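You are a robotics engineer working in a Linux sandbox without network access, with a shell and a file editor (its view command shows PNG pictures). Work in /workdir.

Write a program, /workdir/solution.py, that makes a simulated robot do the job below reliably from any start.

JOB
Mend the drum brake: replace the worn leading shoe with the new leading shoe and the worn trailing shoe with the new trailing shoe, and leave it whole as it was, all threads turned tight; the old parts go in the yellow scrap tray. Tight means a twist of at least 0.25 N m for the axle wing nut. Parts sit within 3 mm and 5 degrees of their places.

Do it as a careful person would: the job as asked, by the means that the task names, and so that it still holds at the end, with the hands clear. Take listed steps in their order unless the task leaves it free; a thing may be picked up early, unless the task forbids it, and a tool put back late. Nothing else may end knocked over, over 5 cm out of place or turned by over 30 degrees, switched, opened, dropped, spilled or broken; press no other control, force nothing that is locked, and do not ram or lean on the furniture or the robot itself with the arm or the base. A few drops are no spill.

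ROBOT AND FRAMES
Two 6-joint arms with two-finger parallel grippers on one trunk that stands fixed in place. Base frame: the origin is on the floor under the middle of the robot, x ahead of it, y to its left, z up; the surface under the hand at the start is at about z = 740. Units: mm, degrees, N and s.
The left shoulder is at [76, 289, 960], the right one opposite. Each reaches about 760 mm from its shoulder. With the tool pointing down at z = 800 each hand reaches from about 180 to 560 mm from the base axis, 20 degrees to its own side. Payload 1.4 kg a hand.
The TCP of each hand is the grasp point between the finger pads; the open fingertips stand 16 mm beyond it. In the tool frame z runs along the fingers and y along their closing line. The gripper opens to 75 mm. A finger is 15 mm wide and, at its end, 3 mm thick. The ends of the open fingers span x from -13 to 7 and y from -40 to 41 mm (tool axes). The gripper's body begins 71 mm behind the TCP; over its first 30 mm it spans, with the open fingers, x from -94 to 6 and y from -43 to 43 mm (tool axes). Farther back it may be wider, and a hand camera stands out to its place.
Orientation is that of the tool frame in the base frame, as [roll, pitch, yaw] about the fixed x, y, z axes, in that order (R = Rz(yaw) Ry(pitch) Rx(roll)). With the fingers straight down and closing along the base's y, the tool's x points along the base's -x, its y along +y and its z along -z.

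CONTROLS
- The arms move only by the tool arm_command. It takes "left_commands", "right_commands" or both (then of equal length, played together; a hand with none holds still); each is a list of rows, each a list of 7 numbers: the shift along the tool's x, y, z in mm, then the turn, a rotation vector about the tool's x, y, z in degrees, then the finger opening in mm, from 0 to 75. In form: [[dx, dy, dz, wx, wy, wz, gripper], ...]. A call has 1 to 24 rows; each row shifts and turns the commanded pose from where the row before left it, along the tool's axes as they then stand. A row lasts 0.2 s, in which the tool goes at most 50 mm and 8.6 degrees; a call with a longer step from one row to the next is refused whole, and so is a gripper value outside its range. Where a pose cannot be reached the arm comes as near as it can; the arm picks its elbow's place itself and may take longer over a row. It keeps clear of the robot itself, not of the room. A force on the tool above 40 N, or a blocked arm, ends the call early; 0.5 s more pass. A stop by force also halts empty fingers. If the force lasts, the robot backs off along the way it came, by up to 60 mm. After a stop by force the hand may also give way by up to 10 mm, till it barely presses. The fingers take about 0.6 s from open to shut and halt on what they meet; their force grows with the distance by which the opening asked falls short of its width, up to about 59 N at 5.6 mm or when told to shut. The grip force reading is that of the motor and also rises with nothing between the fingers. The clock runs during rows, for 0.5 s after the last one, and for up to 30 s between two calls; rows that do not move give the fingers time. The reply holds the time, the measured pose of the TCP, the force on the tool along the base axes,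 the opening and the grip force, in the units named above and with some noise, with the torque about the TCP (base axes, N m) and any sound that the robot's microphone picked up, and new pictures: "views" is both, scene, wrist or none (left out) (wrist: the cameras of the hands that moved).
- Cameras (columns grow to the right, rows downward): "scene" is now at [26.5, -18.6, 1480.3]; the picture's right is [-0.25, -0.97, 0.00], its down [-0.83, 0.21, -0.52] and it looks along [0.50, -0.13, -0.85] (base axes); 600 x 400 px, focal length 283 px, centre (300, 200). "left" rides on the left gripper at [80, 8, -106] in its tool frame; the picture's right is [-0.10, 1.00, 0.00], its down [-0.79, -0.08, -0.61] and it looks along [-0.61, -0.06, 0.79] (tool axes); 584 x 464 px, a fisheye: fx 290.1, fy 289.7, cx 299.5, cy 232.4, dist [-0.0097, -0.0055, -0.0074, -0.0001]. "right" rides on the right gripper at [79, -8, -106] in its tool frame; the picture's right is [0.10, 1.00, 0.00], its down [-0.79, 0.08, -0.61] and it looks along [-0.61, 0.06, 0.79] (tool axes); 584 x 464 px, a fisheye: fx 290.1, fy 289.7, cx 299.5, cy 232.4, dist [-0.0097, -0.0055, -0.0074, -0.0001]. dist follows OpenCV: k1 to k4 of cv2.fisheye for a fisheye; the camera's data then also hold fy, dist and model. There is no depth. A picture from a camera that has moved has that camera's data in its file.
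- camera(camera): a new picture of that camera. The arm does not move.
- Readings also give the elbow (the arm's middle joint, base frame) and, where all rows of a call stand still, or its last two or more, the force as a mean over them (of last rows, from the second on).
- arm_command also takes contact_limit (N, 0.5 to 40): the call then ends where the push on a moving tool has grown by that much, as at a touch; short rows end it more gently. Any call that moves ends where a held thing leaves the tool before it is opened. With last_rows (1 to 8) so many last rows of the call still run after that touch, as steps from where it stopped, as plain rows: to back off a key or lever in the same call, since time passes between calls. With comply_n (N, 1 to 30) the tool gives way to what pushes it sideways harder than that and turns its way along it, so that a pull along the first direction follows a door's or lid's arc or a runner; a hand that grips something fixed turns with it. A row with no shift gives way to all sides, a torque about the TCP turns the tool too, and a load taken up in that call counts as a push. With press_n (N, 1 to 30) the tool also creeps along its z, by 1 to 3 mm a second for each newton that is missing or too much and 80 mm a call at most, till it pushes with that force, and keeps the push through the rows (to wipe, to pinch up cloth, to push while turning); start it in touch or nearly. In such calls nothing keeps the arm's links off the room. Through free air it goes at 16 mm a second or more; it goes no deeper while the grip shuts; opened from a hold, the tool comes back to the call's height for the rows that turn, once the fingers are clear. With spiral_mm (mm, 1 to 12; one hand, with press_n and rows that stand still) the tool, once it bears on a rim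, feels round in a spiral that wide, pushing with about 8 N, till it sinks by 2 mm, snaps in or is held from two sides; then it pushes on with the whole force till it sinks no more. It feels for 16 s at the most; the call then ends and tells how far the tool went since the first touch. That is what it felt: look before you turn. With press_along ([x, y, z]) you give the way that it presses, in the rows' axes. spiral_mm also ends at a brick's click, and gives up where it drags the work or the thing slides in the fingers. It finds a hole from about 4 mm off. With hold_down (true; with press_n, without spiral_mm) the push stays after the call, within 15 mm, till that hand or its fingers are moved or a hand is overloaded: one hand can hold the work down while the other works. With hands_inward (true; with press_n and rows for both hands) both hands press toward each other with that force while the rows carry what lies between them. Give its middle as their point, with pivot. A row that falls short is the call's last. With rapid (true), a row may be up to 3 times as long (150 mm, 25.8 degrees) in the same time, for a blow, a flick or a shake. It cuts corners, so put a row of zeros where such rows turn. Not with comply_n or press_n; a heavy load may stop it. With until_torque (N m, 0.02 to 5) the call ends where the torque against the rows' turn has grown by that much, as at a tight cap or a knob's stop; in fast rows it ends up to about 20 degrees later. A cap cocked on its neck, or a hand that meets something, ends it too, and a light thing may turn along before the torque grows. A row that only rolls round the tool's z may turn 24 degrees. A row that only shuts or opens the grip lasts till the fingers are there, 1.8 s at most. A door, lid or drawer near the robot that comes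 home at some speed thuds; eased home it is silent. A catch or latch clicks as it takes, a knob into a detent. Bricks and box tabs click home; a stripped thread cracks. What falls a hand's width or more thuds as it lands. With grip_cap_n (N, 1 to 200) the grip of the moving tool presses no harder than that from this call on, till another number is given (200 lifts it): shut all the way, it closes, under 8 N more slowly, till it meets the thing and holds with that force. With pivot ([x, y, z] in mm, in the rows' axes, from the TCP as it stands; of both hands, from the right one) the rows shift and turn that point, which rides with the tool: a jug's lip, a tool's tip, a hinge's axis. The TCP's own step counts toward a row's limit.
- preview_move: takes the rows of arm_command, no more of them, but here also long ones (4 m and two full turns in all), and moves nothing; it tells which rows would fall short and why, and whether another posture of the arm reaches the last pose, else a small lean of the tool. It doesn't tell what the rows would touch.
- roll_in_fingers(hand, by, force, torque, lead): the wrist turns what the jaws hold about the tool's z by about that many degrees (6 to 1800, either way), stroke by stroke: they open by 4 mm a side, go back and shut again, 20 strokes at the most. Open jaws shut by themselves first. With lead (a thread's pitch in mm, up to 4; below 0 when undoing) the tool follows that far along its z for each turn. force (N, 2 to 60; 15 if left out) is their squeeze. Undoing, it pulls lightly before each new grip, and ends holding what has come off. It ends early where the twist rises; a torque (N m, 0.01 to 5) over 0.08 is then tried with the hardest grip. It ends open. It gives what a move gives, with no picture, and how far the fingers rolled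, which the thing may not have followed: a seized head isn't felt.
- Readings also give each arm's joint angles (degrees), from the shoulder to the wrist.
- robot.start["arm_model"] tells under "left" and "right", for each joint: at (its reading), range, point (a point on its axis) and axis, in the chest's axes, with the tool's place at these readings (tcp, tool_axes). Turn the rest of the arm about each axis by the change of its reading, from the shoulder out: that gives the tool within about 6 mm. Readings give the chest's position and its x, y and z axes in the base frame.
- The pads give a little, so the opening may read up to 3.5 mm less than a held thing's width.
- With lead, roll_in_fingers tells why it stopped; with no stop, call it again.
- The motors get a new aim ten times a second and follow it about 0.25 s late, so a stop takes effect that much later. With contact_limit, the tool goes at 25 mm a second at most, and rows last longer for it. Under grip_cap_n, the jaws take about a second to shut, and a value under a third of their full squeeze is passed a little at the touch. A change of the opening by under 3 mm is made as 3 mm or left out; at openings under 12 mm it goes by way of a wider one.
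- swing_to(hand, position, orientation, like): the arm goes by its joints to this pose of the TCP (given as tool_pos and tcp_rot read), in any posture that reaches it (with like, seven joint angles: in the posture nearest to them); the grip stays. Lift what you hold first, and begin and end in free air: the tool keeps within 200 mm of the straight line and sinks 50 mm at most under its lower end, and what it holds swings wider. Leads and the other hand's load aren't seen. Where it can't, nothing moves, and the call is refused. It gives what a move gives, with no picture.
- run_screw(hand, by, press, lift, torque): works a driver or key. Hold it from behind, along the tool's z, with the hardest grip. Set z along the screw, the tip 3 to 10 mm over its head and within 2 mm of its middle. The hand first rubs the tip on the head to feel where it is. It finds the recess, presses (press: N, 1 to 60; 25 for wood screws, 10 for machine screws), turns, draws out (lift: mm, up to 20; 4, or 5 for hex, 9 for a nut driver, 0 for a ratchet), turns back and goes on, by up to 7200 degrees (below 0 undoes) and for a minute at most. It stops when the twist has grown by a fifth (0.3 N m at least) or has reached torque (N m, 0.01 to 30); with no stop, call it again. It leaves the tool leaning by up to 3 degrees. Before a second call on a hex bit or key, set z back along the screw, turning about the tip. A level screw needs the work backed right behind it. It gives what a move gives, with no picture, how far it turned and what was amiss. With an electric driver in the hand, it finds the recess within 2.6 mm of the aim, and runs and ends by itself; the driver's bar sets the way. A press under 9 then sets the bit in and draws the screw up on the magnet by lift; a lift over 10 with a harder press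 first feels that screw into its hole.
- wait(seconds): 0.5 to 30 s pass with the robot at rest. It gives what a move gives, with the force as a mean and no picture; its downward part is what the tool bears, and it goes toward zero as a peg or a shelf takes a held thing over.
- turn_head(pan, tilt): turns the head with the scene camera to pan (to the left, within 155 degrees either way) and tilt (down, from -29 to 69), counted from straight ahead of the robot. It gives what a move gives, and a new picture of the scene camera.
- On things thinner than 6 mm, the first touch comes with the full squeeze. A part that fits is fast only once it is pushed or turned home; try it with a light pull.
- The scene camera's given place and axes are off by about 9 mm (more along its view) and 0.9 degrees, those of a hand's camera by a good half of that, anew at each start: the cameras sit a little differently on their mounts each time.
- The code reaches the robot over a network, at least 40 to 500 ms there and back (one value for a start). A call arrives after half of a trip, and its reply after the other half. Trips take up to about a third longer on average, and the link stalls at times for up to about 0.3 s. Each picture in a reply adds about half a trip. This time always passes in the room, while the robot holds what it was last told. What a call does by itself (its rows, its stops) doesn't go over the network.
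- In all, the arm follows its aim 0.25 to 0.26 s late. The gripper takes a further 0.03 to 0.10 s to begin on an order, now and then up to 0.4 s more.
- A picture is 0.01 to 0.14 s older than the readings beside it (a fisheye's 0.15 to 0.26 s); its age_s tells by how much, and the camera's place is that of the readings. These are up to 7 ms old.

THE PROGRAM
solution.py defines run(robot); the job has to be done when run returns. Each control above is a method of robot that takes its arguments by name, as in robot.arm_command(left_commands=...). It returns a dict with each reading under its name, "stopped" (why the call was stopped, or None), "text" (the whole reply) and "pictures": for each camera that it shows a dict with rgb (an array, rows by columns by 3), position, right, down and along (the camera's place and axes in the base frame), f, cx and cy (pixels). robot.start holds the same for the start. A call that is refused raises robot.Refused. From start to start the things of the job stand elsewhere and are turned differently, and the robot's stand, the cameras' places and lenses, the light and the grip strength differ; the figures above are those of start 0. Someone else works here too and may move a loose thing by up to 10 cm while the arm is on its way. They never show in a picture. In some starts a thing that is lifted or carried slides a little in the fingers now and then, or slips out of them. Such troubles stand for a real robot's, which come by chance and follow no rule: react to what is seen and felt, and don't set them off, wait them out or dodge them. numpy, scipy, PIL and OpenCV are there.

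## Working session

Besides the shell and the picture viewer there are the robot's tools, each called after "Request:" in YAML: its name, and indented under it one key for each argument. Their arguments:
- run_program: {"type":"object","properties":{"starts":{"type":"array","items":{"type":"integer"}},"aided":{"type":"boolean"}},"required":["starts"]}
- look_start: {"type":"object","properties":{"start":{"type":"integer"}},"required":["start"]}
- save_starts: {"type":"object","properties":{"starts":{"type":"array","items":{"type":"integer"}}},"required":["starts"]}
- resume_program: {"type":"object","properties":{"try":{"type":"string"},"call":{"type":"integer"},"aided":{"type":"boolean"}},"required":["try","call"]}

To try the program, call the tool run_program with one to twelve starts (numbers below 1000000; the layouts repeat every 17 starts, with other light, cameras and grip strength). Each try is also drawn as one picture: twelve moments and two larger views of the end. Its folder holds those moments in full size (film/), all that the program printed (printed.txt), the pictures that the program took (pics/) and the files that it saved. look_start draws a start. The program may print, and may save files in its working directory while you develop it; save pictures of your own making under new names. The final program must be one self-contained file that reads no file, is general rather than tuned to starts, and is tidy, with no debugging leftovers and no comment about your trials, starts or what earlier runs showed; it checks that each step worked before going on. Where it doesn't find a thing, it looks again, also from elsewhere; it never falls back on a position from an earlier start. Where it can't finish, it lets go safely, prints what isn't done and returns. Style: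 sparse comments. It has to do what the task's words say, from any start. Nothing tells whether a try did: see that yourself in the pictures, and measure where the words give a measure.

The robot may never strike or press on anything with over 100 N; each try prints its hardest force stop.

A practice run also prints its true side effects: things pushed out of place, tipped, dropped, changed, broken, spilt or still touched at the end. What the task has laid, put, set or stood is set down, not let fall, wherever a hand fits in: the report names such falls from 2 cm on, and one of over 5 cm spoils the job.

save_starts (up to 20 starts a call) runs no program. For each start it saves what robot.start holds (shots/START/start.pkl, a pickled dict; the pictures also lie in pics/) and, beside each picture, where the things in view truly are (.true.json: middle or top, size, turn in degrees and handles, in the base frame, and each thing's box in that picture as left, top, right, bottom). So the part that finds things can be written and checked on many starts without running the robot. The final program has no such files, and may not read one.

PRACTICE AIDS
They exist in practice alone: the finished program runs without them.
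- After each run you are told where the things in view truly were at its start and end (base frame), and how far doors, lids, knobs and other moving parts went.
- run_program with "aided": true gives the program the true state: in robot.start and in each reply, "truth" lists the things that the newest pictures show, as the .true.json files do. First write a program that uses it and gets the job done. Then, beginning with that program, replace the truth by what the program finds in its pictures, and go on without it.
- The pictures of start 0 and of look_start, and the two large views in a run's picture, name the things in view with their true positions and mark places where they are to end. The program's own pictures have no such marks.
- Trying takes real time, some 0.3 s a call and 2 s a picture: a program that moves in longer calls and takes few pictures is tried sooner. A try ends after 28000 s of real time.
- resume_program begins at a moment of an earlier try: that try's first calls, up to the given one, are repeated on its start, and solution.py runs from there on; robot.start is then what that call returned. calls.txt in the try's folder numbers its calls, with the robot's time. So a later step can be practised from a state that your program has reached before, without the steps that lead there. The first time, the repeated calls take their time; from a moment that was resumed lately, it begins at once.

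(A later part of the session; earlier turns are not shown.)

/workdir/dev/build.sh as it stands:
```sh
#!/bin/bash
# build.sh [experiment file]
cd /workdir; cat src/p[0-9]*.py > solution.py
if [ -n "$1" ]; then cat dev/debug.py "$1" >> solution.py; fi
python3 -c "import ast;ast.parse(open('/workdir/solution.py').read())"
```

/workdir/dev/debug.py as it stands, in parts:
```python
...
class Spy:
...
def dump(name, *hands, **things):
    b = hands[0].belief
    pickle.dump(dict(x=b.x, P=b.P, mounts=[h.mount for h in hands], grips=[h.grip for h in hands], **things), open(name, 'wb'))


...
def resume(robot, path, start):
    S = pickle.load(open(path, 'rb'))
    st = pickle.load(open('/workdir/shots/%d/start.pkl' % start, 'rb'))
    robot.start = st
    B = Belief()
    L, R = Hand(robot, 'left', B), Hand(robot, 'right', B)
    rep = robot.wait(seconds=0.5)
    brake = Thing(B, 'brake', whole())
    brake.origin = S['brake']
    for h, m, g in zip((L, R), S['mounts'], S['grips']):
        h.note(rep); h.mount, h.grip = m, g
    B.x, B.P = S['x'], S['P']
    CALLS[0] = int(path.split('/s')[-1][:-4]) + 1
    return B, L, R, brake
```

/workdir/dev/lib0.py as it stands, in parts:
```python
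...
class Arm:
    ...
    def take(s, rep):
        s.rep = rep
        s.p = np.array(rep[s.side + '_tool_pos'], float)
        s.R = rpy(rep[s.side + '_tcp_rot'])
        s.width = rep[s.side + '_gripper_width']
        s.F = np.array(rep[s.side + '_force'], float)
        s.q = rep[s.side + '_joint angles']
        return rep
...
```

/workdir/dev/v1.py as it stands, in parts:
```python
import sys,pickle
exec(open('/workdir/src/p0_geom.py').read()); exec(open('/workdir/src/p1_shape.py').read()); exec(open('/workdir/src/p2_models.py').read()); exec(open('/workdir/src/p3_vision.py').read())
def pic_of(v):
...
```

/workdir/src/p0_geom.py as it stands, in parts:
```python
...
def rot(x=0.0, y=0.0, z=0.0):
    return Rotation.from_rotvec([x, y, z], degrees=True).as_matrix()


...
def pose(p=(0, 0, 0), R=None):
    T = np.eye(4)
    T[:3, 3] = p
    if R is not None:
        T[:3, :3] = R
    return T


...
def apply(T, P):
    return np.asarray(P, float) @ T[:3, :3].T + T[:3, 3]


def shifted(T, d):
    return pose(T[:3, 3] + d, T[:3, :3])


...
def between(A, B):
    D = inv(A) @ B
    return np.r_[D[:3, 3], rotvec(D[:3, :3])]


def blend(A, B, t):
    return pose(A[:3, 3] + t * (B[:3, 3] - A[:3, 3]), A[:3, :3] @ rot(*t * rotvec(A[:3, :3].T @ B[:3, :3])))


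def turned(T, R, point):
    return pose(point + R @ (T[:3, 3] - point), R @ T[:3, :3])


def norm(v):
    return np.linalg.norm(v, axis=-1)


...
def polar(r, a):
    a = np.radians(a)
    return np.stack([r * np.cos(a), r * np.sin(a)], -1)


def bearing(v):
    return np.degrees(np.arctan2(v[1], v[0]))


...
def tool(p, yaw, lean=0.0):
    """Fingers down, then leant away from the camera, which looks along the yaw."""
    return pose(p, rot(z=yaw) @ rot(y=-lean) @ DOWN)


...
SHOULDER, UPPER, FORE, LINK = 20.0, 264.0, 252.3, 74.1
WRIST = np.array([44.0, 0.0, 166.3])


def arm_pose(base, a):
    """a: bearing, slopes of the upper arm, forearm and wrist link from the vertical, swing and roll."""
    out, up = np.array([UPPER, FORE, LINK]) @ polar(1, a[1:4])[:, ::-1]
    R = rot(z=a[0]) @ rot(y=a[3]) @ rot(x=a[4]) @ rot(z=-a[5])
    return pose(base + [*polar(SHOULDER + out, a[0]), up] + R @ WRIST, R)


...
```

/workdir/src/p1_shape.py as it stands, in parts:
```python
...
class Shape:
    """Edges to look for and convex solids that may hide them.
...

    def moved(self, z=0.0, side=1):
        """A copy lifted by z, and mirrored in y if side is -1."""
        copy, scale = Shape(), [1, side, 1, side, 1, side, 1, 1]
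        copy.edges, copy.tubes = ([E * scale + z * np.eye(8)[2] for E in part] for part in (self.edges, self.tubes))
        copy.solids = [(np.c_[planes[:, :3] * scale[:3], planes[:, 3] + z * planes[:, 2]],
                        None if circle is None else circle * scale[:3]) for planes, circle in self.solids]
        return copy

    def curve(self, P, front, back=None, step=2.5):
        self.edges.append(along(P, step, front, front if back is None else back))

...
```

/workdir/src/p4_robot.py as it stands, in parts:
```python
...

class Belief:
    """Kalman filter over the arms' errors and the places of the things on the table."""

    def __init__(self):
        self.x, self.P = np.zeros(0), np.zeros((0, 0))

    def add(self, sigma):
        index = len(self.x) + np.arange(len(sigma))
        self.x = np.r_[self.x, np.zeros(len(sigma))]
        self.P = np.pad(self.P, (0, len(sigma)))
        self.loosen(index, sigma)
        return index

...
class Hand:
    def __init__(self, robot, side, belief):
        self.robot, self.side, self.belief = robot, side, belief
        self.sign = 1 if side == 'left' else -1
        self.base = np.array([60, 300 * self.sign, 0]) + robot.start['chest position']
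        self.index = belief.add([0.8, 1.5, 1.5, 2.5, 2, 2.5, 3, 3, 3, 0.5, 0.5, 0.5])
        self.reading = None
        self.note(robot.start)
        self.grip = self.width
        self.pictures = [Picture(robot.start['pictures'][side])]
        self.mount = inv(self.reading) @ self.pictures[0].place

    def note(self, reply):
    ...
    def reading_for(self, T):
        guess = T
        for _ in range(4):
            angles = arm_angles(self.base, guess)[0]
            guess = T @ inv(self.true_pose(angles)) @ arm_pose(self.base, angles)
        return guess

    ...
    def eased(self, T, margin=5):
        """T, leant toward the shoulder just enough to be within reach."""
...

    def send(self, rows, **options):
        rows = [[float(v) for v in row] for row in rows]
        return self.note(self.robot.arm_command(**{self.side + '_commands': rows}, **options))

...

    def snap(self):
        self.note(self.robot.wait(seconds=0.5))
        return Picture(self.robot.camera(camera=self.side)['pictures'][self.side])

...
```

View /tmp/a.png

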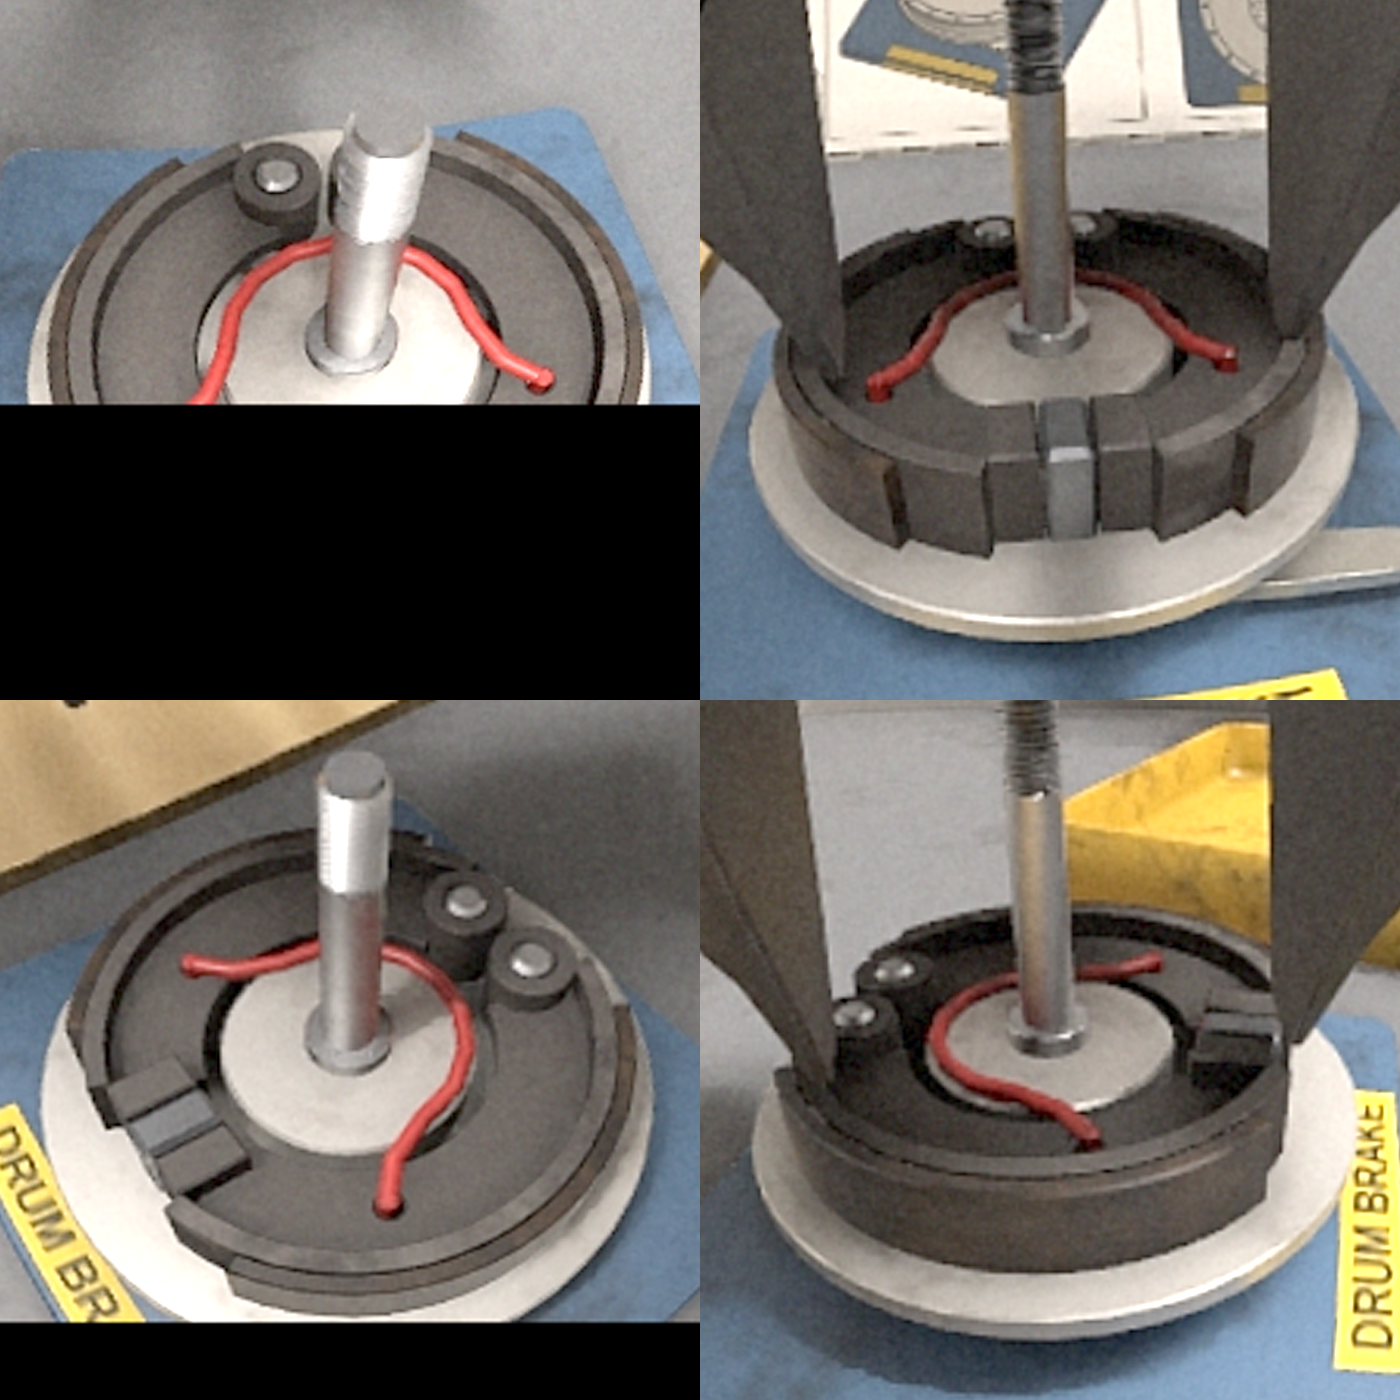

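```bash
cd /workdir; python3 - <<'E'
import re
s=open('src/p1_shape.py').read()
old=s[s.index('    def moved('):s.index('    def curve(')]
new='''    def moved(self, shift=(0, 0, 0), side=1):
        """A copy, shifted and then mirrored in y if side is -1."""
        copy, shift, scale = Shape(), np.r_[shift, np.zeros(5)], np.array([1, side, 1, side, 1, side, 1, 1])
        copy.edges, copy.tubes = ([(E + shift) * scale for E in part] for part in (self.edges, self.tubes))
        copy.solids = [(np.c_[planes[:, :3] * scale[:3], planes[:, 3] + planes[:, :3] @ shift[:3]],
                        None if circle is None else (circle + [*shift[:2], 0]) * scale[:3])
                       for planes, circle in self.solids]
        return copy

'''
s=s.replace(old,new); open('src/p1_shape.py','w').write(s)

s=open('src/p0_geom.py').read()
a=s.index('def arm_pose'); 
s=s[:a]+'''STIFFNESS = np.array([75.0, 75, 75, 14, 14, 14])  # N m per radian
DRAG = np.array([0.2, 0.42, 0.27, 0.3, 0.3, 0.22])  # degrees by which friction holds each joint back


def arm_pose(base, q):
    """q: bearing, bends of the shoulder, elbow and wrist, swing and roll."""
    slopes = np.cumsum(q[1:4])
    out, up = np.array([UPPER, FORE, LINK]) @ polar(1, slopes)[:, ::-1]
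    R = rot(z=q[0]) @ rot(y=slopes[2]) @ rot(x=q[4]) @ rot(z=-q[5])
    return pose(base + [*polar(SHOULDER + out, q[0]), up] + R @ WRIST, R)


def arm_angles(base, T):
    w = T[:3, 3] - T[:3, :3] @ WRIST - base
    az = bearing(w)
    R = rot(z=-az) @ T[:3, :3]
    link = bearing([R[2, 2], R[0, 2]]) % 360
    swing = -np.degrees(np.arcsin(np.clip(R[1, 2], -1, 1)))
    roll = -bearing((rot(x=-swing) @ rot(y=-link) @ R)[:, 0])
    v = np.array([w[2], norm(w[:2]) - SHOULDER]) - polar(LINK, link)
    span = norm(v)
    bend = [np.degrees(np.arccos(np.clip((a * a + span * span - b * b) / (2 * a * span), -1, 1)))
            for a, b in ((UPPER, FORE), (FORE, UPPER))]
    return np.array([az, bearing(v) - bend[0], sum(bend), link - bearing(v) - bend[1], swing, roll]), span


def arm_slack(base, T):
    """How far a pose is from the arm's limits, in millimetres or degrees."""
    q, span = arm_angles(base, T)
    return min(UPPER + FORE - span, 88 - abs(q[3] - 13.8), 118 - abs(q[5]), 80 - abs(q[4]), span - 150)


def arm_yield(base, q, force, point):
    """By how many degrees the joints must aim ahead to exert a force at a point of the tool."""
    at = apply(arm_pose(base, q), point)
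    work = np.array([(apply(arm_pose(base, q + 0.01 * e), point) - at) @ force for e in np.eye(6)])
    return np.degrees(work / 1000 / np.radians(0.01) / STIFFNESS)


'''
s=s.replace("WRIST = np.array([44.0, 0.0, 166.3])\n\n\nSTIFF","WRIST = np.array([44.0, 0.0, 166.3])\nSTIFF")
open('src/p0_geom.py','w').write(s)
E
tail -50 src/p0_geom.py | head -12; ls runs/005_start1/pics | head -100 | tr '\n' ' '; cat runs/010_start8/printed.txt | tail -40
```

```text
def tool(p, yaw, lean=0.0):
    """Fingers down, then leant away from the camera, which looks along the yaw."""
    return pose(p, rot(z=yaw) @ rot(y=-lean) @ DOWN)


# ---------------------------------------------------------------- arm kinematics

SHOULDER, UPPER, FORE, LINK = 20.0, 264.0, 252.3, 74.1
WRIST = np.array([44.0, 0.0, 166.3])
STIFFNESS = np.array([75.0, 75, 75, 14, 14, 14])  # N m per radian
000_left.json 000_left.png 000_right.json 000_right.png 000_scene.json 000_scene.png 006_left.json 006_left.png 009_left.json 009_left.png 013_left.json 013_left.png 016_left.json 016_left.png 020_left.json 020_left.png 023_left.json 023_left.png 027_left.json 027_left.png 032_left.json 032_left.png 035_left.json 035_left.png 039_left.json 039_left.png 042_left.json 042_left.png 046_left.json 046_left.png 049_left.json 049_left.png 053_left.json 053_left.png 057_left.json 057_left.png 060_left.json 060_left.png 064_left.json 064_left.png 067_left.json 067_left.png 071_left.json 071_left.png 075_left.json 075_left.png 079_left.json 079_left.png 082_left.json 082_left.png 085_scene.json 085_scene.png {'name': 'axle wing nut', 'centre': [485.0, 77.0, 858.0], 'size': [48.0, 19.0, 24.0], 'yaw': -102.0, 'tilt': 0, 'foot_top_z': [846.0, 870.0]}
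  call 284 arm_command {'stopped': 'stopped in row 4 (left hand): the held thing left the tool; the commanded pose is now the measured one', 'stopped in row 4 (left hand)': 'the held thing left the tool; the commanded pose is now the measured one'}
{'name': 'axle wing nut', 'centre': [485.0, 77.0, 858.0], 'size': [48.0, 19.0, 24.0], 'yaw': -57.0, 'tilt': 0, 'foot_top_z': [846.0, 870.0]}
down left call 289 p [329.5 250.3 761.5] a [ -9.2  18.2 145.2 166.4   4.7 -12.3] w 0.0 gf 12.8 F [-0.8  0.3  0.8] M [-0.01, -0.06, 0.0]
{'name': 'axle wing nut', 'centre': [485.0, 77.0, 858.0], 'size': [48.0, 19.0, 24.0], 'yaw': -57.0, 'tilt': 0, 'foot_top_z': [846.0, 870.0]}
{'name': 'axle wing nut', 'centre': [485.0, 77.0, 858.0], 'size': [48.0, 19.0, 24.0], 'yaw': -57.0, 'tilt': 0, 'foot_top_z': [846.0, 870.0]}
  see 3 left brake sup 0.95 n 333 inn [ 0.1 -1.  -0.8  0.1 -0.3  0.2] at [490.3  74.8 740.1] 0.6 call 300
  see 4 left brake sup 0.89 n 323 inn [ 1.5 -1.5 -0.3  0.1 -0.  -0. ] at [490.3  74.7 740. ] 0.6 call 305
before left call 308 p [487.   76.1 837.2] a [-26.5  47.7 104.6 165.8   1.   -2.7] w 74.9 gf 0.0 F [-1.1  0.9 -0.8] M [-0.04, 0.0, 0.05]
drum left call 309 p [487.3  76.5 837.2] a [-26.5  47.7 104.6 165.8   0.9  -2.8] w 53.5 gf 51.1 F [ 1.1 -0.3  0.3] M [0.01, 0.01, 0.03]
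95 left call 312 p [487.4  76.9 837.5] a [-26.5  47.6 104.7 165.7   0.9  -2.9] w 53.5 gf 50.5 F [ 1.7 -0.8 -2.2] M [0.0, 0.0, 0.01]
{'name': 'brake drum', 'centre': [485.0, 77.0, 807.0], 'size': [128.0, 128.0, 60.0], 'yaw': -91.0, 'tilt': 0, 'foot_top_z': [777.0, 837.0]} [485.0, 77.0, 798.0]
110 left call 315 p [487.1  76.9 847.2] a [-26.5  46.7 103.1 165.5   1.   -2.9] w 53.5 gf 51.6 F [ 2.4 -0.6 -6. ] M [-0.06, 0.03, 0.01]
{'name': 'brake drum', 'centre': [485.0, 77.0, 816.0], 'size': [128.0, 128.0, 60.0], 'yaw': -91.0, 'tilt': 0, 'foot_top_z': [786.0, 847.0]} [485.0, 77.0, 798.0]
130 left call 318 p [486.4  77.2 877.1] a [-26.5  45.9  96.8 166.    1.   -3. ] w 53.5 gf 50.7 F [ 0.2  1.  -4.9] M [-0.03, -0.07, 0.03]
{'name': 'brake drum', 'centre': [485.0, 77.0, 846.0], 'size': [128.0, 128.0, 60.0], 'yaw': -91.0, 'tilt': 0, 'foot_top_z': [816.0, 877.0]} [485.0, 77.0, 798.0]
150 left call 321 p [486.   77.6 898.5] a [-26.5  45.9  91.8 166.4   0.9  -3.1] w 53.5 gf 50.9 F [ 1.7 -0.3 -4.6] M [-0.02, -0.01, 0.01]
{'name': 'brake drum', 'centre': [484.0, 77.0, 867.0], 'size': [128.0, 128.0, 60.0], 'yaw': -91.0, 'tilt': 0, 'foot_top_z': [837.0, 898.0]} [485.0, 77.0, 798.0]
170 left call 324 p [477.4  81.5 919.6] a [-26.5  45.   87.5 167.8   1.   -2.9] w 53.5 gf 51.1 F [-1.4  1.  -5. ] M [-0.03, 0.03, 0.0]
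{'name': 'brake drum', 'centre': [475.0, 80.0, 888.0], 'size': [128.0, 128.0, 60.0], 'yaw': -91.0, 'tilt': 1, 'foot_top_z': [856.0, 920.0]} [485.0, 77.0, 798.0]
185 left call 327 p [485.2  76.1 936. ] a [-26.5  45.6  83.6 165.6   1.3  -3. ] w 53.5 gf 51.2 F [-1.6  0.8 -5.1] M [-0.01, 0.03, -0.01]
{'name': 'brake drum', 'centre': [484.0, 75.0, 905.0], 'size': [128.0, 128.0, 60.0], 'yaw': -91.0, 'tilt': 1, 'foot_top_z': [873.0, 936.0]} [485.0, 77.0, 798.0]
over left call 332 p [292.4 116.3 821.4] a [-37.2  11.3 129.1 165.   -2.9   7.1] w 53.5 gf 51.6 F [-0.2 -0.1 -3.9] M [0.02, 0.02, -0.02]
{'name': 'brake drum', 'centre': [288.0, 113.0, 794.0], 'size': [128.0, 128.0, 60.0], 'yaw': -91.0, 'tilt': 2, 'foot_top_z': [761.0, 826.0]}
down left call 333 p [292.7 121.3 797.7] a [-36.5  14.9 135.  165.5  -2.8   6.4] w 53.5 gf 51.2 F [ 0.  -0.4 -1.9] M [0.08, 0.15, 0.03]
{'name': 'brake drum', 'centre': [288.0, 119.0, 771.0], 'size': [128.0, 128.0, 60.0], 'yaw': -91.0, 'tilt': 1, 'foot_top_z': [740.0, 802.0]}
{'name': 'brake drum', 'centre': [287.0, 119.0, 770.0], 'size': [128.0, 128.0, 60.0], 'yaw': -91.0, 'tilt': 0, 'foot_top_z': [740.0, 800.0]}
  see 5 left brake sup 0.94 n 174 inn [-1.   2.9  0.2  0.1  0.3  0.4] at [490.3  74.7 740. ] 0.6 call 343
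{'name': 'brake back plate', 'centre': [485.0, 77.0, 798.0], 'size': [160.0, 150.0, 116.0], 'yaw': -90.0, 'tilt': 0, 'foot_top_z': [740.0, 856.0]}
{'name': 'new leading shoe', 'centre': [381.0, 373.0, 755.0], 'size': [51.0, 91.0, 18.0], 'yaw': -4.0, 'tilt': 14, 'foot_top_z': [739.0, 770.0]}
{'name': 'new trailing shoe', 'centre': [475.0, 328.0, 758.0], 'size': [51.0, 91.0, 18.0], 'yaw': 90.0, 'tilt': 180, 'foot_top_z': [749.0, 767.0]}
{'name': 'brake drum', 'centre': [287.0, 119.0, 770.0], 'size': [128.0, 128.0, 60.0], 'yaw': -91.0, 'tilt': 0, 'foot_top_z': [740.0, 800.0]}
{'name': 'axle wing nut', 'centre': [287.0, 119.0, 812.0], 'size': [48.0, 19.0, 24.0], 'yaw': -57.0, 'tilt': 0, 'foot_top_z': [800.0, 824.0]}
{'name': 'tray', 'top': [435.0, -164.0, 744.0], 'size': [194.0, 154.0], 'yaw': -107.0}
{'name': 'yellow scrap tray', 'centre': [435.0, -164.0, 757.0], 'size': [200.0, 160.0, 35.0], 'yaw': -107.0, 'tilt': 0, 'foot_top_z': [740.0, 775.0]}
{'name': 'brake parts board', 'centre': [545.0, 342.0, 749.0], 'size': [300.0, 300.0, 19.0], 'yaw': -90.0, 'tilt': 0, 'foot_top_z': [740.0, 759.0]}
{'name': 'drum brake leaflet', 'centre': [825.0, 62.0, 873.0], 'size': [420.0, 193.0, 265.0], 'yaw': -92.0, 'tilt': 0, 'foot_top_z': [740.0, 1005.0]}
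{'name': 'worn trailing shoe', 'centre': [484.0, 103.0, 785.0], 'size': [51.0, 91.0, 18.0], 'yaw': 90.0, 'tilt': 180, 'foot_top_z': [776.0, 794.0]}
{'name': 'worn leading shoe', 'centre': [484.0, 51.0, 785.0], 'size': [51.0, 91.0, 18.0], 'yaw': -90.0, 'tilt': 0, 'foot_top_z': [776.0, 794.0]}
{'name': 'red horseshoe spring', 'centre': [488.0, 77.0, 785.0], 'size': [65.0, 40.0, 11.0], 'yaw': -90.0, 'tilt': 0, 'foot_top_z': [780.0, 791.0]}
```

```bash
cd /workdir; python3 - <<'E'
s=open('src/p4_robot.py').read()
s=s.replace("belief.add([0.8, 1.5, 1.5, 2.5, 2, 2.5, 3, 3, 3, 0.5, 0.5, 0.5])","belief.add([0.8, 1.3, 1.5, 2.5, 2, 2.5, 3, 3, 3, 0.5, 0.5, 0.5])")
s=s.replace("""        self.grip = self.width
""","""        self.grip, self.aim, self.trim = self.width, self.angles, np.zeros(6)
        self.load, self.held, self.in_hand = 0.0, None, None
""")
a=s.index('    def send('); b=s.index('    def snap(')
s=s[:a]+'''    def angles_for(self, T):
        return arm_angles(self.base, self.reading_for(T))[0]

    def drive(self, aims, **options):
        """Command joint angles in turn; returns why the arm was stopped, if it was."""
        poses = [arm_pose(self.base, self.aim)]
        for q in aims:
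            poses += stages(poses[-1], arm_pose(self.base, q), 45, 8.2)
        rows = [[*map(float, between(A, B)), float(self.grip)] for A, B in zip(poses, poses[1:])]
        self.aim = aims[-1]
        for i in range(0, len(rows), 24):
            if self.note(self.robot.arm_command(**{self.side + '_commands': rows[i:i + 24]}, **options))['stopped']:
                self.aim, self.trim = self.angles, np.zeros(6)
                break
        return self.reply['stopped']

    def follow(self, path, step=30.0, turn=7.5, push=(0, 0, 0), **options):
        """Go through true poses in straight legs, aiming ahead by what friction, load and push take."""
        poses = [self.pose]
        for goal in path:
            poses += stages(poses[-1], goal, step, turn)
        qs = np.array([self.angles] + [self.angles_for(T) for T in poses[1:]])
        aims = [q + self.trim + arm_yield(self.base, q, np.add(push, [0, 0, self.load]), np.zeros(3)) for q in qs[1:]]
        lead = np.clip(25 * np.diff(qs, axis=0), -DRAG * LEAD[0], DRAG * LEAD[0])
        return self.drive([*(aims + lead), aims[-1] + lead[-1], aims[-1]], **options)

    def go(self, *path, within=None, **options):
        stopped = self.follow(path, **options)
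        for _ in range(6):
            miss = between(self.pose, path[-1])
            if stopped or within is None or max(norm(miss[:3]), norm(miss[3:])) < within:
                break
            self.trim = np.clip(self.trim + LEAD[1] * (self.angles_for(path[-1]) - self.angles), -2, 2)
            stopped = self.follow(path[-1:], **options)
        return stopped

    def set_grip(self, opening, force=None):
        self.grip = opening
        self.drive([self.aim], **({} if force is None else {'grip_cap_n': force}))
        return self.width

'''+s[b:]
s=s.replace('class Belief:','LEAD = [0.9, 0.6]\n\n\nclass Belief:')
open('src/p4_robot.py','w').write(s)
s=open('src/p0_geom.py').read()
s=s.replace('''def turned(T''','''def stages(A, B, step, turn):
    way = between(A, B)
    n = int(max(1, np.ceil(norm(way[:3]) / step), np.ceil(norm(way[3:]) / turn)))
    return [blend(A, B, i / n) for i in range(1, n + 1)]


def turned(T''')
open('src/p0_geom.py','w').write(s)
s=open('dev/debug.py').read()
s=s.replace("h.note(rep); h.mount, h.grip = m, g\n    B.x, B.P = S['x'], S['P']\n","""h.note(rep); h.mount, h.grip = m, g; h.aim = h.angles
    B.x, B.P = S['x'], S['P']
    if 'aims' in S:
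        for h, a, t in zip((L, R), S['aims'], S['trims']): h.aim, h.trim = a, t
    else:
        A = np.eye(len(B.x))
        for h in (L, R): A[h.index[2], h.index[1]] = A[h.index[3], h.index[2]] = -1
        B.x, B.P = A @ B.x, A @ B.P @ A.T
""").replace("grips=[h.grip for h in hands],","grips=[h.grip for h in hands], aims=[h.aim for h in hands], trims=[h.trim for h in hands],")
open('dev/debug.py','w').write(s)
E
cat > dev/x8.py <<'E'


def run(robot):
    robot = Spy(robot)
    B = Belief()
    L, R = Hand(robot, 'left', B), Hand(robot, 'right', B)
    pickle.dump({k: v for k, v in robot.start.items() if k != 'pictures'}, open('start.pkl', 'wb'))
    np.set_printoptions(precision=2)
    for H, s in ((L, 1), (R, -1)):
        H.go(tool([330, s * 330, 1000], 0))
    for H, s in ((L, 1), (R, -1)):
        for lead, gain in ((0.9, 0.6), (1.1, 0.4), (0.7, 0.6)):
            LEAD[:] = lead, gain
            rng = np.random.default_rng(1)
            print(H.side, lead, gain)
            for k in range(2):
                c = np.array([rng.uniform(450, 520), s * rng.uniform(20, 150), rng.uniform(900, 920)])
                T = H.eased(tool(c, bearing(c - H.base) + rng.uniform(-45, 45), rng.uniform(20, 30)), 20)
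                for d in (np.zeros(3), rng.normal(size=3) * 2, [0, 0, -10]):
                    T = shifted(T, d); out = []
                    for j in range(4):
                        if j: H.trim = np.clip(H.trim + gain * (H.angles_for(T) - H.angles), -2, 2)
                        H.follow([T]); out.append(norm(H.pose[:3, 3] - T[:3, 3]))
                    H.note(robot.wait(seconds=2)); out.append(norm(H.pose[:3, 3] - T[:3, 3]))
                    print(np.array(out), H.pose[:3, 3] - T[:3, 3], H.trim)
        H.go(tool([330, s * 330, 1000], 0))
E
dev/build.sh dev/x8.py
```

```text
(no output)
```

Request:
run_program:
  starts: [8,5]
  aided: true

```text
start 8: the program ran to its end; ended at 292 s after 184 calls; force stops 0; side effects: none; picture: runs/014_start8/film.png
truly, at the start (base frame, mm): brake back plate middle [485.0, 77.0, 798.0], turned -90.0 degrees; new leading shoe middle [381.0, 373.0, 755.0], turned -4.0 degrees; new trailing shoe middle [475.0, 328.0, 758.0], turned 90.0 degrees; brake drum middle [485.0, 77.0, 807.0], turned -90.0 degrees; axle wing nut middle [485.0, 77.0, 849.0], turned -90.0 degrees; tray top [435.0, -164.0, 744.0], turned -107.0 degrees; yellow scrap tray middle [435.0, -164.0, 757.0], turned -107.0 degrees; brake parts board middle [545.0, 342.0, 749.0], turned -90.0 degrees
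truly, at the end (base frame, mm): brake back plate middle [485.0, 77.0, 798.0], turned -90.0 degrees; new leading shoe middle [381.0, 373.0, 755.0], turned -4.0 degrees; new trailing shoe middle [475.0, 328.0, 758.0], turned 90.0 degrees; brake drum middle [485.0, 77.0, 807.0], turned -90.0 degrees; axle wing nut middle [485.0, 77.0, 849.0], turned -90.0 degrees; tray top [435.0, -164.0, 744.0], turned -107.0 degrees; yellow scrap tray middle [435.0, -164.0, 757.0], turned -107.0 degrees; brake parts board middle [545.0, 342.0, 749.0], turned -90.0 degrees
.59 3.48] [-0.52  0.01 -3.45] [ 0.06  0.05  0.19 -0.16  0.    0.14]
[1.41 2.32 1.13 1.34 1.24] [ 0.18 -0.89 -0.85] [ 0.05 -0.01  0.01 -0.    0.07  0.07]
[0.64 1.64 0.69 1.6  1.39] [-0.27 -0.28  1.33] [-0.01  0.04 -0.22  0.25  0.03 -0.02]
[1.69 0.9  1.46 1.63 0.7 ] [-0.45 -0.52 -0.17] [-0.04 -0.17  0.34 -0.17  0.01  0.01]
[0.88 0.81 0.51 0.64 0.47] [ 0.15 -0.42  0.13] [ 0.02 -0.16  0.22 -0.09 -0.02  0.07]
left 0.7 0.6
[1.32 1.38 0.18 0.98 0.98] [-0.43 -0.06 -0.88] [ 0.05 -0.    0.03 -0.14 -0.16  0.04]
[1.9  0.28 1.81 1.08 1.05] [-0.62  0.41 -0.75] [-0.06 -0.11  0.27 -0.14 -0.19  0.08]
[1.01 0.59 0.68 2.8  2.56] [-1.22 -0.09 -2.25] [-0.06  0.05  0.03  0.07 -0.01 -0.04]
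[0.71 1.64 0.98 1.51 0.96] [-0.67  0.12 -0.67] [-0.01 -0.11  0.04 -0.01 -0.09 -0.03]
[2.16 2.5  1.29 1.31 1.24] [-0.75 -0.62 -0.77] [-0.05 -0.02 -0.24  0.18 -0.05  0.01]
[2.43 3.39 1.59 1.59 1.36] [ 0.45 -0.72 -1.07] [ 0.08 -0.1  -0.05  0.    0.11  0.07]
right 0.9 0.6
[1.57 1.96 1.36 0.92 0.8 ] [-0.23  0.46  0.62] [ 0.09  0.06 -0.02 -0.03  0.04 -0.06]
[1.89 0.75 0.24 1.08 0.35] [ 0.18 -0.17 -0.25] [-0.05 -0.04  0.11 -0.24  0.    0.12]
[1.14 1.1  1.97 0.92 1.01] [-0.52 -0.17 -0.85] [ 0.1   0.02 -0.15 -0.03  0.13  0.06]
[2.54 1.09 1.02 2.86 2.45] [-0.77 -0.52 -2.27] [ 0.04 -0.05  0.29 -0.38 -0.12 -0.06]
[2.24 2.18 1.77 2.65 2.22] [ 0.55 -0.25  2.13] [-0.07 -0.01 -0.41  0.16 -0.12 -0.09]
[1.72 1.46 1.49 1.74 1.97] [0.35 0.65 1.83] [ 0.1  -0.18 -0.29  0.21 -0.08 -0.03]
right 1.1 0.4
[1.46 1.27 2.14 0.69 1.13] [-0.03  0.16  1.12] [-0.06 -0.09 -0.19  0.13 -0.17  0.02]
[1.33 2.2  1.11 1.34 1.19] [-0.92 -0.07 -0.75] [ 0.06 -0.12 -0.09  0.03 -0.12 -0.11]
[0.78 1.45 0.5  1.1  0.87] [-0.02  0.83 -0.25] [ 0.02 -0.05 -0.14  0.11 -0.15 -0.07]
[3.35 4.64 1.36 2.58 2.29] [-0.67 -0.32 -2.17] [ 0.1   0.01 -0.29  0.28 -0.02 -0.07]
[2.19 2.22 1.84 0.98 1.2 ] [ 0.55 -0.25  1.03] [-0.08  0.   -0.42  0.35 -0.08 -0.03]
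[1.46 0.72 1.93 2.38 2.48] [-0.05 -0.25 -2.47] [ 0.02 -0.   -0.15  0.08 -0.01 -0.09]
right 0.7 0.6
[1.8  1.64 1.48 1.73 1.29] [ 0.27 -0.74  1.02] [-0.08 -0.08 -0.12  0.05 -0.07  0.  ]
[0.67 0.92 1.24 2.25 2.31] [ 1.38 -0.07  1.85] [-0.12 -0.1  -0.26  0.17 -0.16  0.11]
[2.35 1.21 1.65 0.8  0.71] [ 0.18 -0.67  0.15] [-0.06 -0.2   0.28 -0.29 -0.11 -0.02]
[2.27 2.03 1.   1.2  1.  ] [ 0.13  0.18 -0.97] [ 0.02  0.04 -0.12  0.17 -0.05 -0.09]
[3.18 1.4  0.79 1.99 1.08] [-0.05  0.55  0.93] [ 0.16 -0.12 -0.14  0.05  0.14 -0.02]
[1.38 2.43 0.52 2.73 2.49] [-1.35 -0.95 -1.87] [-0.03 -0.09 -0.05  0.02 -0.19 -0.08]

start 5: the program ran to its end; ended at 297 s after 184 calls; force stops 0; side effects: none; picture: runs/014_start5/film.png
truly, at the start (base frame, mm): brake back plate middle [492.0, 64.0, 798.0], turned -85.0 degrees; new leading shoe middle [479.0, 266.0, 758.0], turned -90.0 degrees; new trailing shoe middle [479.0, 349.0, 758.0], turned 90.0 degrees; brake drum middle [492.0, 64.0, 807.0], turned -85.0 degrees; axle wing nut middle [492.0, 64.0, 849.0], turned -85.0 degrees; tray top [536.0, -204.0, 744.0], turned -78.0 degrees; yellow scrap tray middle [536.0, -204.0, 757.0], turned -78.0 degrees; brake parts board middle [549.0, 362.0, 749.0], turned -90.0 degrees
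truly, at the end (base frame, mm): brake back plate middle [492.0, 64.0, 798.0], turned -85.0 degrees; new leading shoe middle [479.0, 266.0, 758.0], turned -90.0 degrees; new trailing shoe middle [479.0, 349.0, 758.0], turned 90.0 degrees; brake drum middle [492.0, 64.0, 807.0], turned -85.0 degrees; axle wing nut middle [492.0, 64.0, 849.0], turned -85.0 degrees; tray top [536.0, -204.0, 744.0], turned -78.0 degrees; brake parts board middle [549.0, 362.0, 749.0], turned -90.0 degrees; yellow scrap tray middle [536.0, -204.0, 757.0], turned -78.0 degrees
 1.97 1.44 1.12 0.9 ] [-0.12 -0.49 -0.75] [-0.07 -0.09  0.03 -0.07 -0.12  0.06]
[1.82 0.75 1.26 0.73 0.24] [-0.02 -0.19  0.15] [-0.13 -0.06 -0.09  0.01 -0.1   0.02]
[1.91 1.13 1.55 1.09 1.15] [ 0.43 -0.78  0.73] [-0.12 -0.1  -0.05 -0.02 -0.11  0.04]
[1.84 1.29 0.78 1.84 1.85] [ 0.25 -0.12  1.83] [-0.04 -0.03 -0.08 -0.01 -0.15  0.06]
[1.   0.95 1.76 0.99 1.  ] [-0.55 -0.72  0.43] [-0.11  0.05 -0.22  0.17 -0.11  0.07]
left 0.7 0.6
[0.57 1.41 0.72 0.41 0.36] [-0.23 -0.26 -0.08] [-0.01 -0.08 -0.07  0.06  0.02  0.11]
[1.53 0.98 0.92 0.9  0.9 ] [ 0.48 -0.09  0.75] [-0.02  0.12 -0.18  0.15  0.14  0.21]
[0.47 0.37 1.69 0.91 0.36] [-0.02  0.11 -0.35] [-0.04 -0.14  0.06 -0.04  0.05  0.16]
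[3.56 1.29 2.31 1.99 1.9 ] [-0.67 -0.08 -1.77] [-0.16 -0.18  0.15 -0.01 -0.05  0.25]
[1.07 0.57 2.07 1.4  1.47] [-0.65 -1.02  0.83] [-0.21 -0.16 -0.01 -0.1  -0.08  0.15]
[2.16 0.96 1.8  1.14 1.05] [-0.45  0.88 -0.37] [ 0.02 -0.17  0.1  -0.03 -0.02  0.04]
right 0.9 0.6
[1.94 2.57 2.06 1.37 1.22] [-0.83  0.16 -0.88] [ 0.14 -0.24  0.23 -0.09  0.16 -0.03]
[0.76 0.74 1.93 2.56 2.07] [0.38 1.03 1.75] [ 0.08 -0.28  0.01  0.04  0.07 -0.09]
[2.76 1.03 0.56 0.23 0.2 ] [-0.12  0.03  0.15] [-0.06 -0.17  0.09 -0.02  0.06 -0.13]
[2.33 0.36 2.22 0.77 0.86] [-0.17 -0.42  0.73] [ 0.03 -0.03 -0.13  0.05  0.1   0.04]
[1.19 0.8  1.34 1.86 1.38] [-0.35 -0.15  1.33] [ 0.01 -0.08 -0.06  0.12 -0.07  0.04]
[0.59 1.85 0.95 0.81 0.85] [ 0.35 -0.05 -0.77] [ 0.04 -0.17 -0.05  0.02  0.07  0.09]
right 1.1 0.4
[1.05 0.99 1.2  2.49 2.07] [0.07 0.46 2.02] [ 0.02 -0.07 -0.25  0.18  0.02  0.03]
[1.97 2.   1.21 2.21 1.43] [ 1.38 -0.27 -0.25] [-0.14  0.03 -0.26  0.12  0.02 -0.03]
[0.48 0.29 1.28 0.72 0.63] [ 0.58  0.23 -0.05] [-0.03 -0.09 -0.08 -0.03  0.08  0.01]
[2.82 2.73 1.51 0.72 0.81] [-0.07  0.68  0.43] [ 0.07 -0.37  0.37 -0.23  0.07 -0.06]
[2.24 1.51 1.04 0.97 1.47] [0.05 0.35 1.43] [-0.11 -0.14 -0.03  0.11 -0.11  0.01]
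[2.8  1.45 1.99 0.79 0.29] [0.25 0.05 0.13] [-0.16 -0.26  0.2  -0.07 -0.12  0.12]
right 0.7 0.6
[1.25 1.98 1.73 1.15 1.15] [-1.03  0.46  0.22] [-0.   -0.24 -0.01  0.17 -0.05  0.23]
[1.52 1.11 0.88 0.47 0.21] [-0.12 -0.17 -0.05] [-0.18 -0.23 -0.05  0.1  -0.07  0.22]
[1.29 1.22 1.86 1.11 0.59] [ 0.48  0.33 -0.05] [-0.02 -0.28  0.05 -0.06 -0.01  0.07]
[3.38 0.85 0.87 0.87 0.67] [ 0.53 -0.42  0.03] [-0.16 -0.31  0.3  -0.15 -0.06  0.06]
[0.69 1.76 0.91 1.2  1.25] [-0.65 -0.45 -0.97] [-0.17 -0.29  0.29 -0.1  -0.05  0.05]
[1.17 0.43 0.77 1.07 0.98] [0.45 0.25 0.83] [-0.13 -0.21  0.14 -0.09  0.01  0.04]
```

```bash
cd /workdir; cat runs/014*/printed.txt; tail -2 runs/014_start8/calls.txt | cut -c1-200
```

```text
left 0.9 0.6
[0.95 0.95 1.66 1.59 1.59] [-0.13 -0.56 -1.48] [-0.11  0.12  0.08 -0.03 -0.05  0.07]
[1.74 1.43 0.5  0.3  0.26] [ 0.08  0.01 -0.25] [-0.02  0.13 -0.22  0.27 -0.03 -0.07]
[1.04 1.99 2.32 2.13 1.53] [ 0.28  0.41 -1.45] [ 0.05  0.01  0.13 -0.14 -0.05  0.08]
[0.4  2.55 2.02 1.18 1.27] [-0.17 -0.28  1.23] [ 0.04  0.05 -0.12  0.11  0.13 -0.05]
[1.46 1.67 0.93 0.67 0.58] [-0.55  0.08 -0.17] [ 0.06  0.01 -0.19  0.1   0.11 -0.03]
[0.59 0.21 0.9  1.24 0.76] [-0.35  0.48 -0.47] [ 0.06 -0.1   0.1  -0.18  0.06 -0.07]
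left 1.1 0.4
[1.12 0.59 1.59 1.21 0.97] [-0.13  0.94  0.22] [ 0.08 -0.14  0.12 -0.17  0.03 -0.01]
[2.1  1.97 1.44 1.12 0.9 ] [-0.12 -0.49 -0.75] [-0.07 -0.09  0.03 -0.07 -0.12  0.06]
[1.82 0.75 1.26 0.73 0.24] [-0.02 -0.19  0.15] [-0.13 -0.06 -0.09  0.01 -0.1   0.02]
[1.91 1.13 1.55 1.09 1.15] [ 0.43 -0.78  0.73] [-0.12 -0.1  -0.05 -0.02 -0.11  0.04]
[1.84 1.29 0.78 1.84 1.85] [ 0.25 -0.12  1.83] [-0.04 -0.03 -0.08 -0.01 -0.15  0.06]
[1.   0.95 1.76 0.99 1.  ] [-0.55 -0.72  0.43] [-0.11  0.05 -0.22  0.17 -0.11  0.07]
left 0.7 0.6
[0.57 1.41 0.72 0.41 0.36] [-0.23 -0.26 -0.08] [-0.01 -0.08 -0.07  0.06  0.02  0.11]
[1.53 0.98 0.92 0.9  0.9 ] [ 0.48 -0.09  0.75] [-0.02  0.12 -0.18  0.15  0.14  0.21]
[0.47 0.37 1.69 0.91 0.36] [-0.02  0.11 -0.35] [-0.04 -0.14  0.06 -0.04  0.05  0.16]
[3.56 1.29 2.31 1.99 1.9 ] [-0.67 -0.08 -1.77] [-0.16 -0.18  0.15 -0.01 -0.05  0.25]
[1.07 0.57 2.07 1.4  1.47] [-0.65 -1.02  0.83] [-0.21 -0.16 -0.01 -0.1  -0.08  0.15]
[2.16 0.96 1.8  1.14 1.05] [-0.45  0.88 -0.37] [ 0.02 -0.17  0.1  -0.03 -0.02  0.04]
right 0.9 0.6
[1.94 2.57 2.06 1.37 1.22] [-0.83  0.16 -0.88] [ 0.14 -0.24  0.23 -0.09  0.16 -0.03]
[0.76 0.74 1.93 2.56 2.07] [0.38 1.03 1.75] [ 0.08 -0.28  0.01  0.04  0.07 -0.09]
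[2.76 1.03 0.56 0.23 0.2 ] [-0.12  0.03  0.15] [-0.06 -0.17  0.09 -0.02  0.06 -0.13]
[2.33 0.36 2.22 0.77 0.86] [-0.17 -0.42  0.73] [ 0.03 -0.03 -0.13  0.05  0.1   0.04]
[1.19 0.8  1.34 1.86 1.38] [-0.35 -0.15  1.33] [ 0.01 -0.08 -0.06  0.12 -0.07  0.04]
[0.59 1.85 0.95 0.81 0.85] [ 0.35 -0.05 -0.77] [ 0.04 -0.17 -0.05  0.02  0.07  0.09]
right 1.1 0.4
[1.05 0.99 1.2  2.49 2.07] [0.07 0.46 2.02] [ 0.02 -0.07 -0.25  0.18  0.02  0.03]
[1.97 2.   1.21 2.21 1.43] [ 1.38 -0.27 -0.25] [-0.14  0.03 -0.26  0.12  0.02 -0.03]
[0.48 0.29 1.28 0.72 0.63] [ 0.58  0.23 -0.05] [-0.03 -0.09 -0.08 -0.03  0.08  0.01]
[2.82 2.73 1.51 0.72 0.81] [-0.07  0.68  0.43] [ 0.07 -0.37  0.37 -0.23  0.07 -0.06]
[2.24 1.51 1.04 0.97 1.47] [0.05 0.35 1.43] [-0.11 -0.14 -0.03  0.11 -0.11  0.01]
[2.8  1.45 1.99 0.79 0.29] [0.25 0.05 0.13] [-0.16 -0.26  0.2  -0.07 -0.12  0.12]
right 0.7 0.6
[1.25 1.98 1.73 1.15 1.15] [-1.03  0.46  0.22] [-0.   -0.24 -0.01  0.17 -0.05  0.23]
[1.52 1.11 0.88 0.47 0.21] [-0.12 -0.17 -0.05] [-0.18 -0.23 -0.05  0.1  -0.07  0.22]
[1.29 1.22 1.86 1.11 0.59] [ 0.48  0.33 -0.05] [-0.02 -0.28  0.05 -0.06 -0.01  0.07]
[3.38 0.85 0.87 0.87 0.67] [ 0.53 -0.42  0.03] [-0.16 -0.31  0.3  -0.15 -0.06  0.06]
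[0.69 1.76 0.91 1.2  1.25] [-0.65 -0.45 -0.97] [-0.17 -0.29  0.29 -0.1  -0.05  0.05]
[1.17 0.43 0.77 1.07 0.98] [0.45 0.25 0.83] [-0.13 -0.21  0.14 -0.09  0.01  0.04]
left 0.9 0.6
[2.16 1.31 1.49 2.02 1.19] [ 0.37 -0.56 -0.98] [ 0.16  0.25 -0.27  0.1   0.14 -0.12]
[2.41 2.89 1.71 1.65 1.77] [-0.22  0.81  1.55] [ 0.1  -0.12 -0.17  0.27  0.   -0.02]
[2.96 0.61 0.77 1.33 1.17] [-0.12 -0.19 -1.15] [ 0.1  -0.21  0.24 -0.17  0.1   0.01]
[2.05 1.22 2.42 2.31 2.19] [-0.57  0.42 -2.07] [ 0.03 -0.09  0.01  0.01  0.15  0.04]
[2.85 0.41 1.67 1.37 1.55] [ 0.05  0.48 -1.47] [ 0.04  0.14  0.09 -0.12  0.15  0.2 ]
[0.58 1.45 0.66 0.82 0.78] [-0.75 -0.22 -0.07] [ 0.03  0.15 -0.21  0.24  0.01  0.11]
left 1.1 0.4
[1.32 0.78 1.1  1.26 1.22] [ 0.77 -0.86 -0.38] [-0.02  0.05 -0.09  0.11  0.05  0.13]
[1.25 1.95 2.84 3.59 3.48] [-0.52  0.01 -3.45] [ 0.06  0.05  0.19 -0.16  0.    0.14]
[1.41 2.32 1.13 1.34 1.24] [ 0.18 -0.89 -0.85] [ 0.05 -0.01  0.01 -0.    0.07  0.07]
[0.64 1.64 0.69 1.6  1.39] [-0.27 -0.28  1.33] [-0.01  0.04 -0.22  0.25  0.03 -0.02]
[1.69 0.9  1.46 1.63 0.7 ] [-0.45 -0.52 -0.17] [-0.04 -0.17  0.34 -0.17  0.01  0.01]
[0.88 0.81 0.51 0.64 0.47] [ 0.15 -0.42  0.13] [ 0.02 -0.16  0.22 -0.09 -0.02  0.07]
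left 0.7 0.6
[1.32 1.38 0.18 0.98 0.98] [-0.43 -0.06 -0.88] [ 0.05 -0.    0.03 -0.14 -0.16  0.04]
[1.9  0.28 1.81 1.08 1.05] [-0.62  0.41 -0.75] [-0.06 -0.11  0.27 -0.14 -0.19  0.08]
[1.01 0.59 0.68 2.8  2.56] [-1.22 -0.09 -2.25] [-0.06  0.05  0.03  0.07 -0.01 -0.04]
[0.71 1.64 0.98 1.51 0.96] [-0.67  0.12 -0.67] [-0.01 -0.11  0.04 -0.01 -0.09 -0.03]
[2.16 2.5  1.29 1.31 1.24] [-0.75 -0.62 -0.77] [-0.05 -0.02 -0.24  0.18 -0.05  0.01]
[2.43 3.39 1.59 1.59 1.36] [ 0.45 -0.72 -1.07] [ 0.08 -0.1  -0.05  0.    0.11  0.07]
right 0.9 0.6
[1.57 1.96 1.36 0.92 0.8 ] [-0.23  0.46  0.62] [ 0.09  0.06 -0.02 -0.03  0.04 -0.06]
[1.89 0.75 0.24 1.08 0.35] [ 0.18 -0.17 -0.25] [-0.05 -0.04  0.11 -0.24  0.    0.12]
[1.14 1.1  1.97 0.92 1.01] [-0.52 -0.17 -0.85] [ 0.1   0.02 -0.15 -0.03  0.13  0.06]
[2.54 1.09 1.02 2.86 2.45] [-0.77 -0.52 -2.27] [ 0.04 -0.05  0.29 -0.38 -0.12 -0.06]
[2.24 2.18 1.77 2.65 2.22] [ 0.55 -0.25  2.13] [-0.07 -0.01 -0.41  0.16 -0.12 -0.09]
[1.72 1.46 1.49 1.74 1.97] [0.35 0.65 1.83] [ 0.1  -0.18 -0.29  0.21 -0.08 -0.03]
right 1.1 0.4
[1.46 1.27 2.14 0.69 1.13] [-0.03  0.16  1.12] [-0.06 -0.09 -0.19  0.13 -0.17  0.02]
[1.33 2.2  1.11 1.34 1.19] [-0.92 -0.07 -0.75] [ 0.06 -0.12 -0.09  0.03 -0.12 -0.11]
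[0.78 1.45 0.5  1.1  0.87] [-0.02  0.83 -0.25] [ 0.02 -0.05 -0.14  0.11 -0.15 -0.07]
[3.35 4.64 1.36 2.58 2.29] [-0.67 -0.32 -2.17] [ 0.1   0.01 -0.29  0.28 -0.02 -0.07]
[2.19 2.22 1.84 0.98 1.2 ] [ 0.55 -0.25  1.03] [-0.08  0.   -0.42  0.35 -0.08 -0.03]
[1.46 0.72 1.93 2.38 2.48] [-0.05 -0.25 -2.47] [ 0.02 -0.   -0.15  0.08 -0.01 -0.09]
right 0.7 0.6
[1.8  1.64 1.48 1.73 1.29] [ 0.27 -0.74  1.02] [-0.08 -0.08 -0.12  0.05 -0.07  0.  ]
[0.67 0.92 1.24 2.25 2.31] [ 1.38 -0.07  1.85] [-0.12 -0.1  -0.26  0.17 -0.16  0.11]
[2.35 1.21 1.65 0.8  0.71] [ 0.18 -0.67  0.15] [-0.06 -0.2   0.28 -0.29 -0.11 -0.02]
[2.27 2.03 1.   1.2  1.  ] [ 0.13  0.18 -0.97] [ 0.02  0.04 -0.12  0.17 -0.05 -0.09]
[3.18 1.4  0.79 1.99 1.08] [-0.05  0.55  0.93] [ 0.16 -0.12 -0.14  0.05  0.14 -0.02]
[1.38 2.43 0.52 2.73 2.49] [-1.35 -0.95 -1.87] [-0.03 -0.09 -0.05  0.02 -0.19 -0.08]
183 288.3 s wait
184 291.7 s arm_command
```

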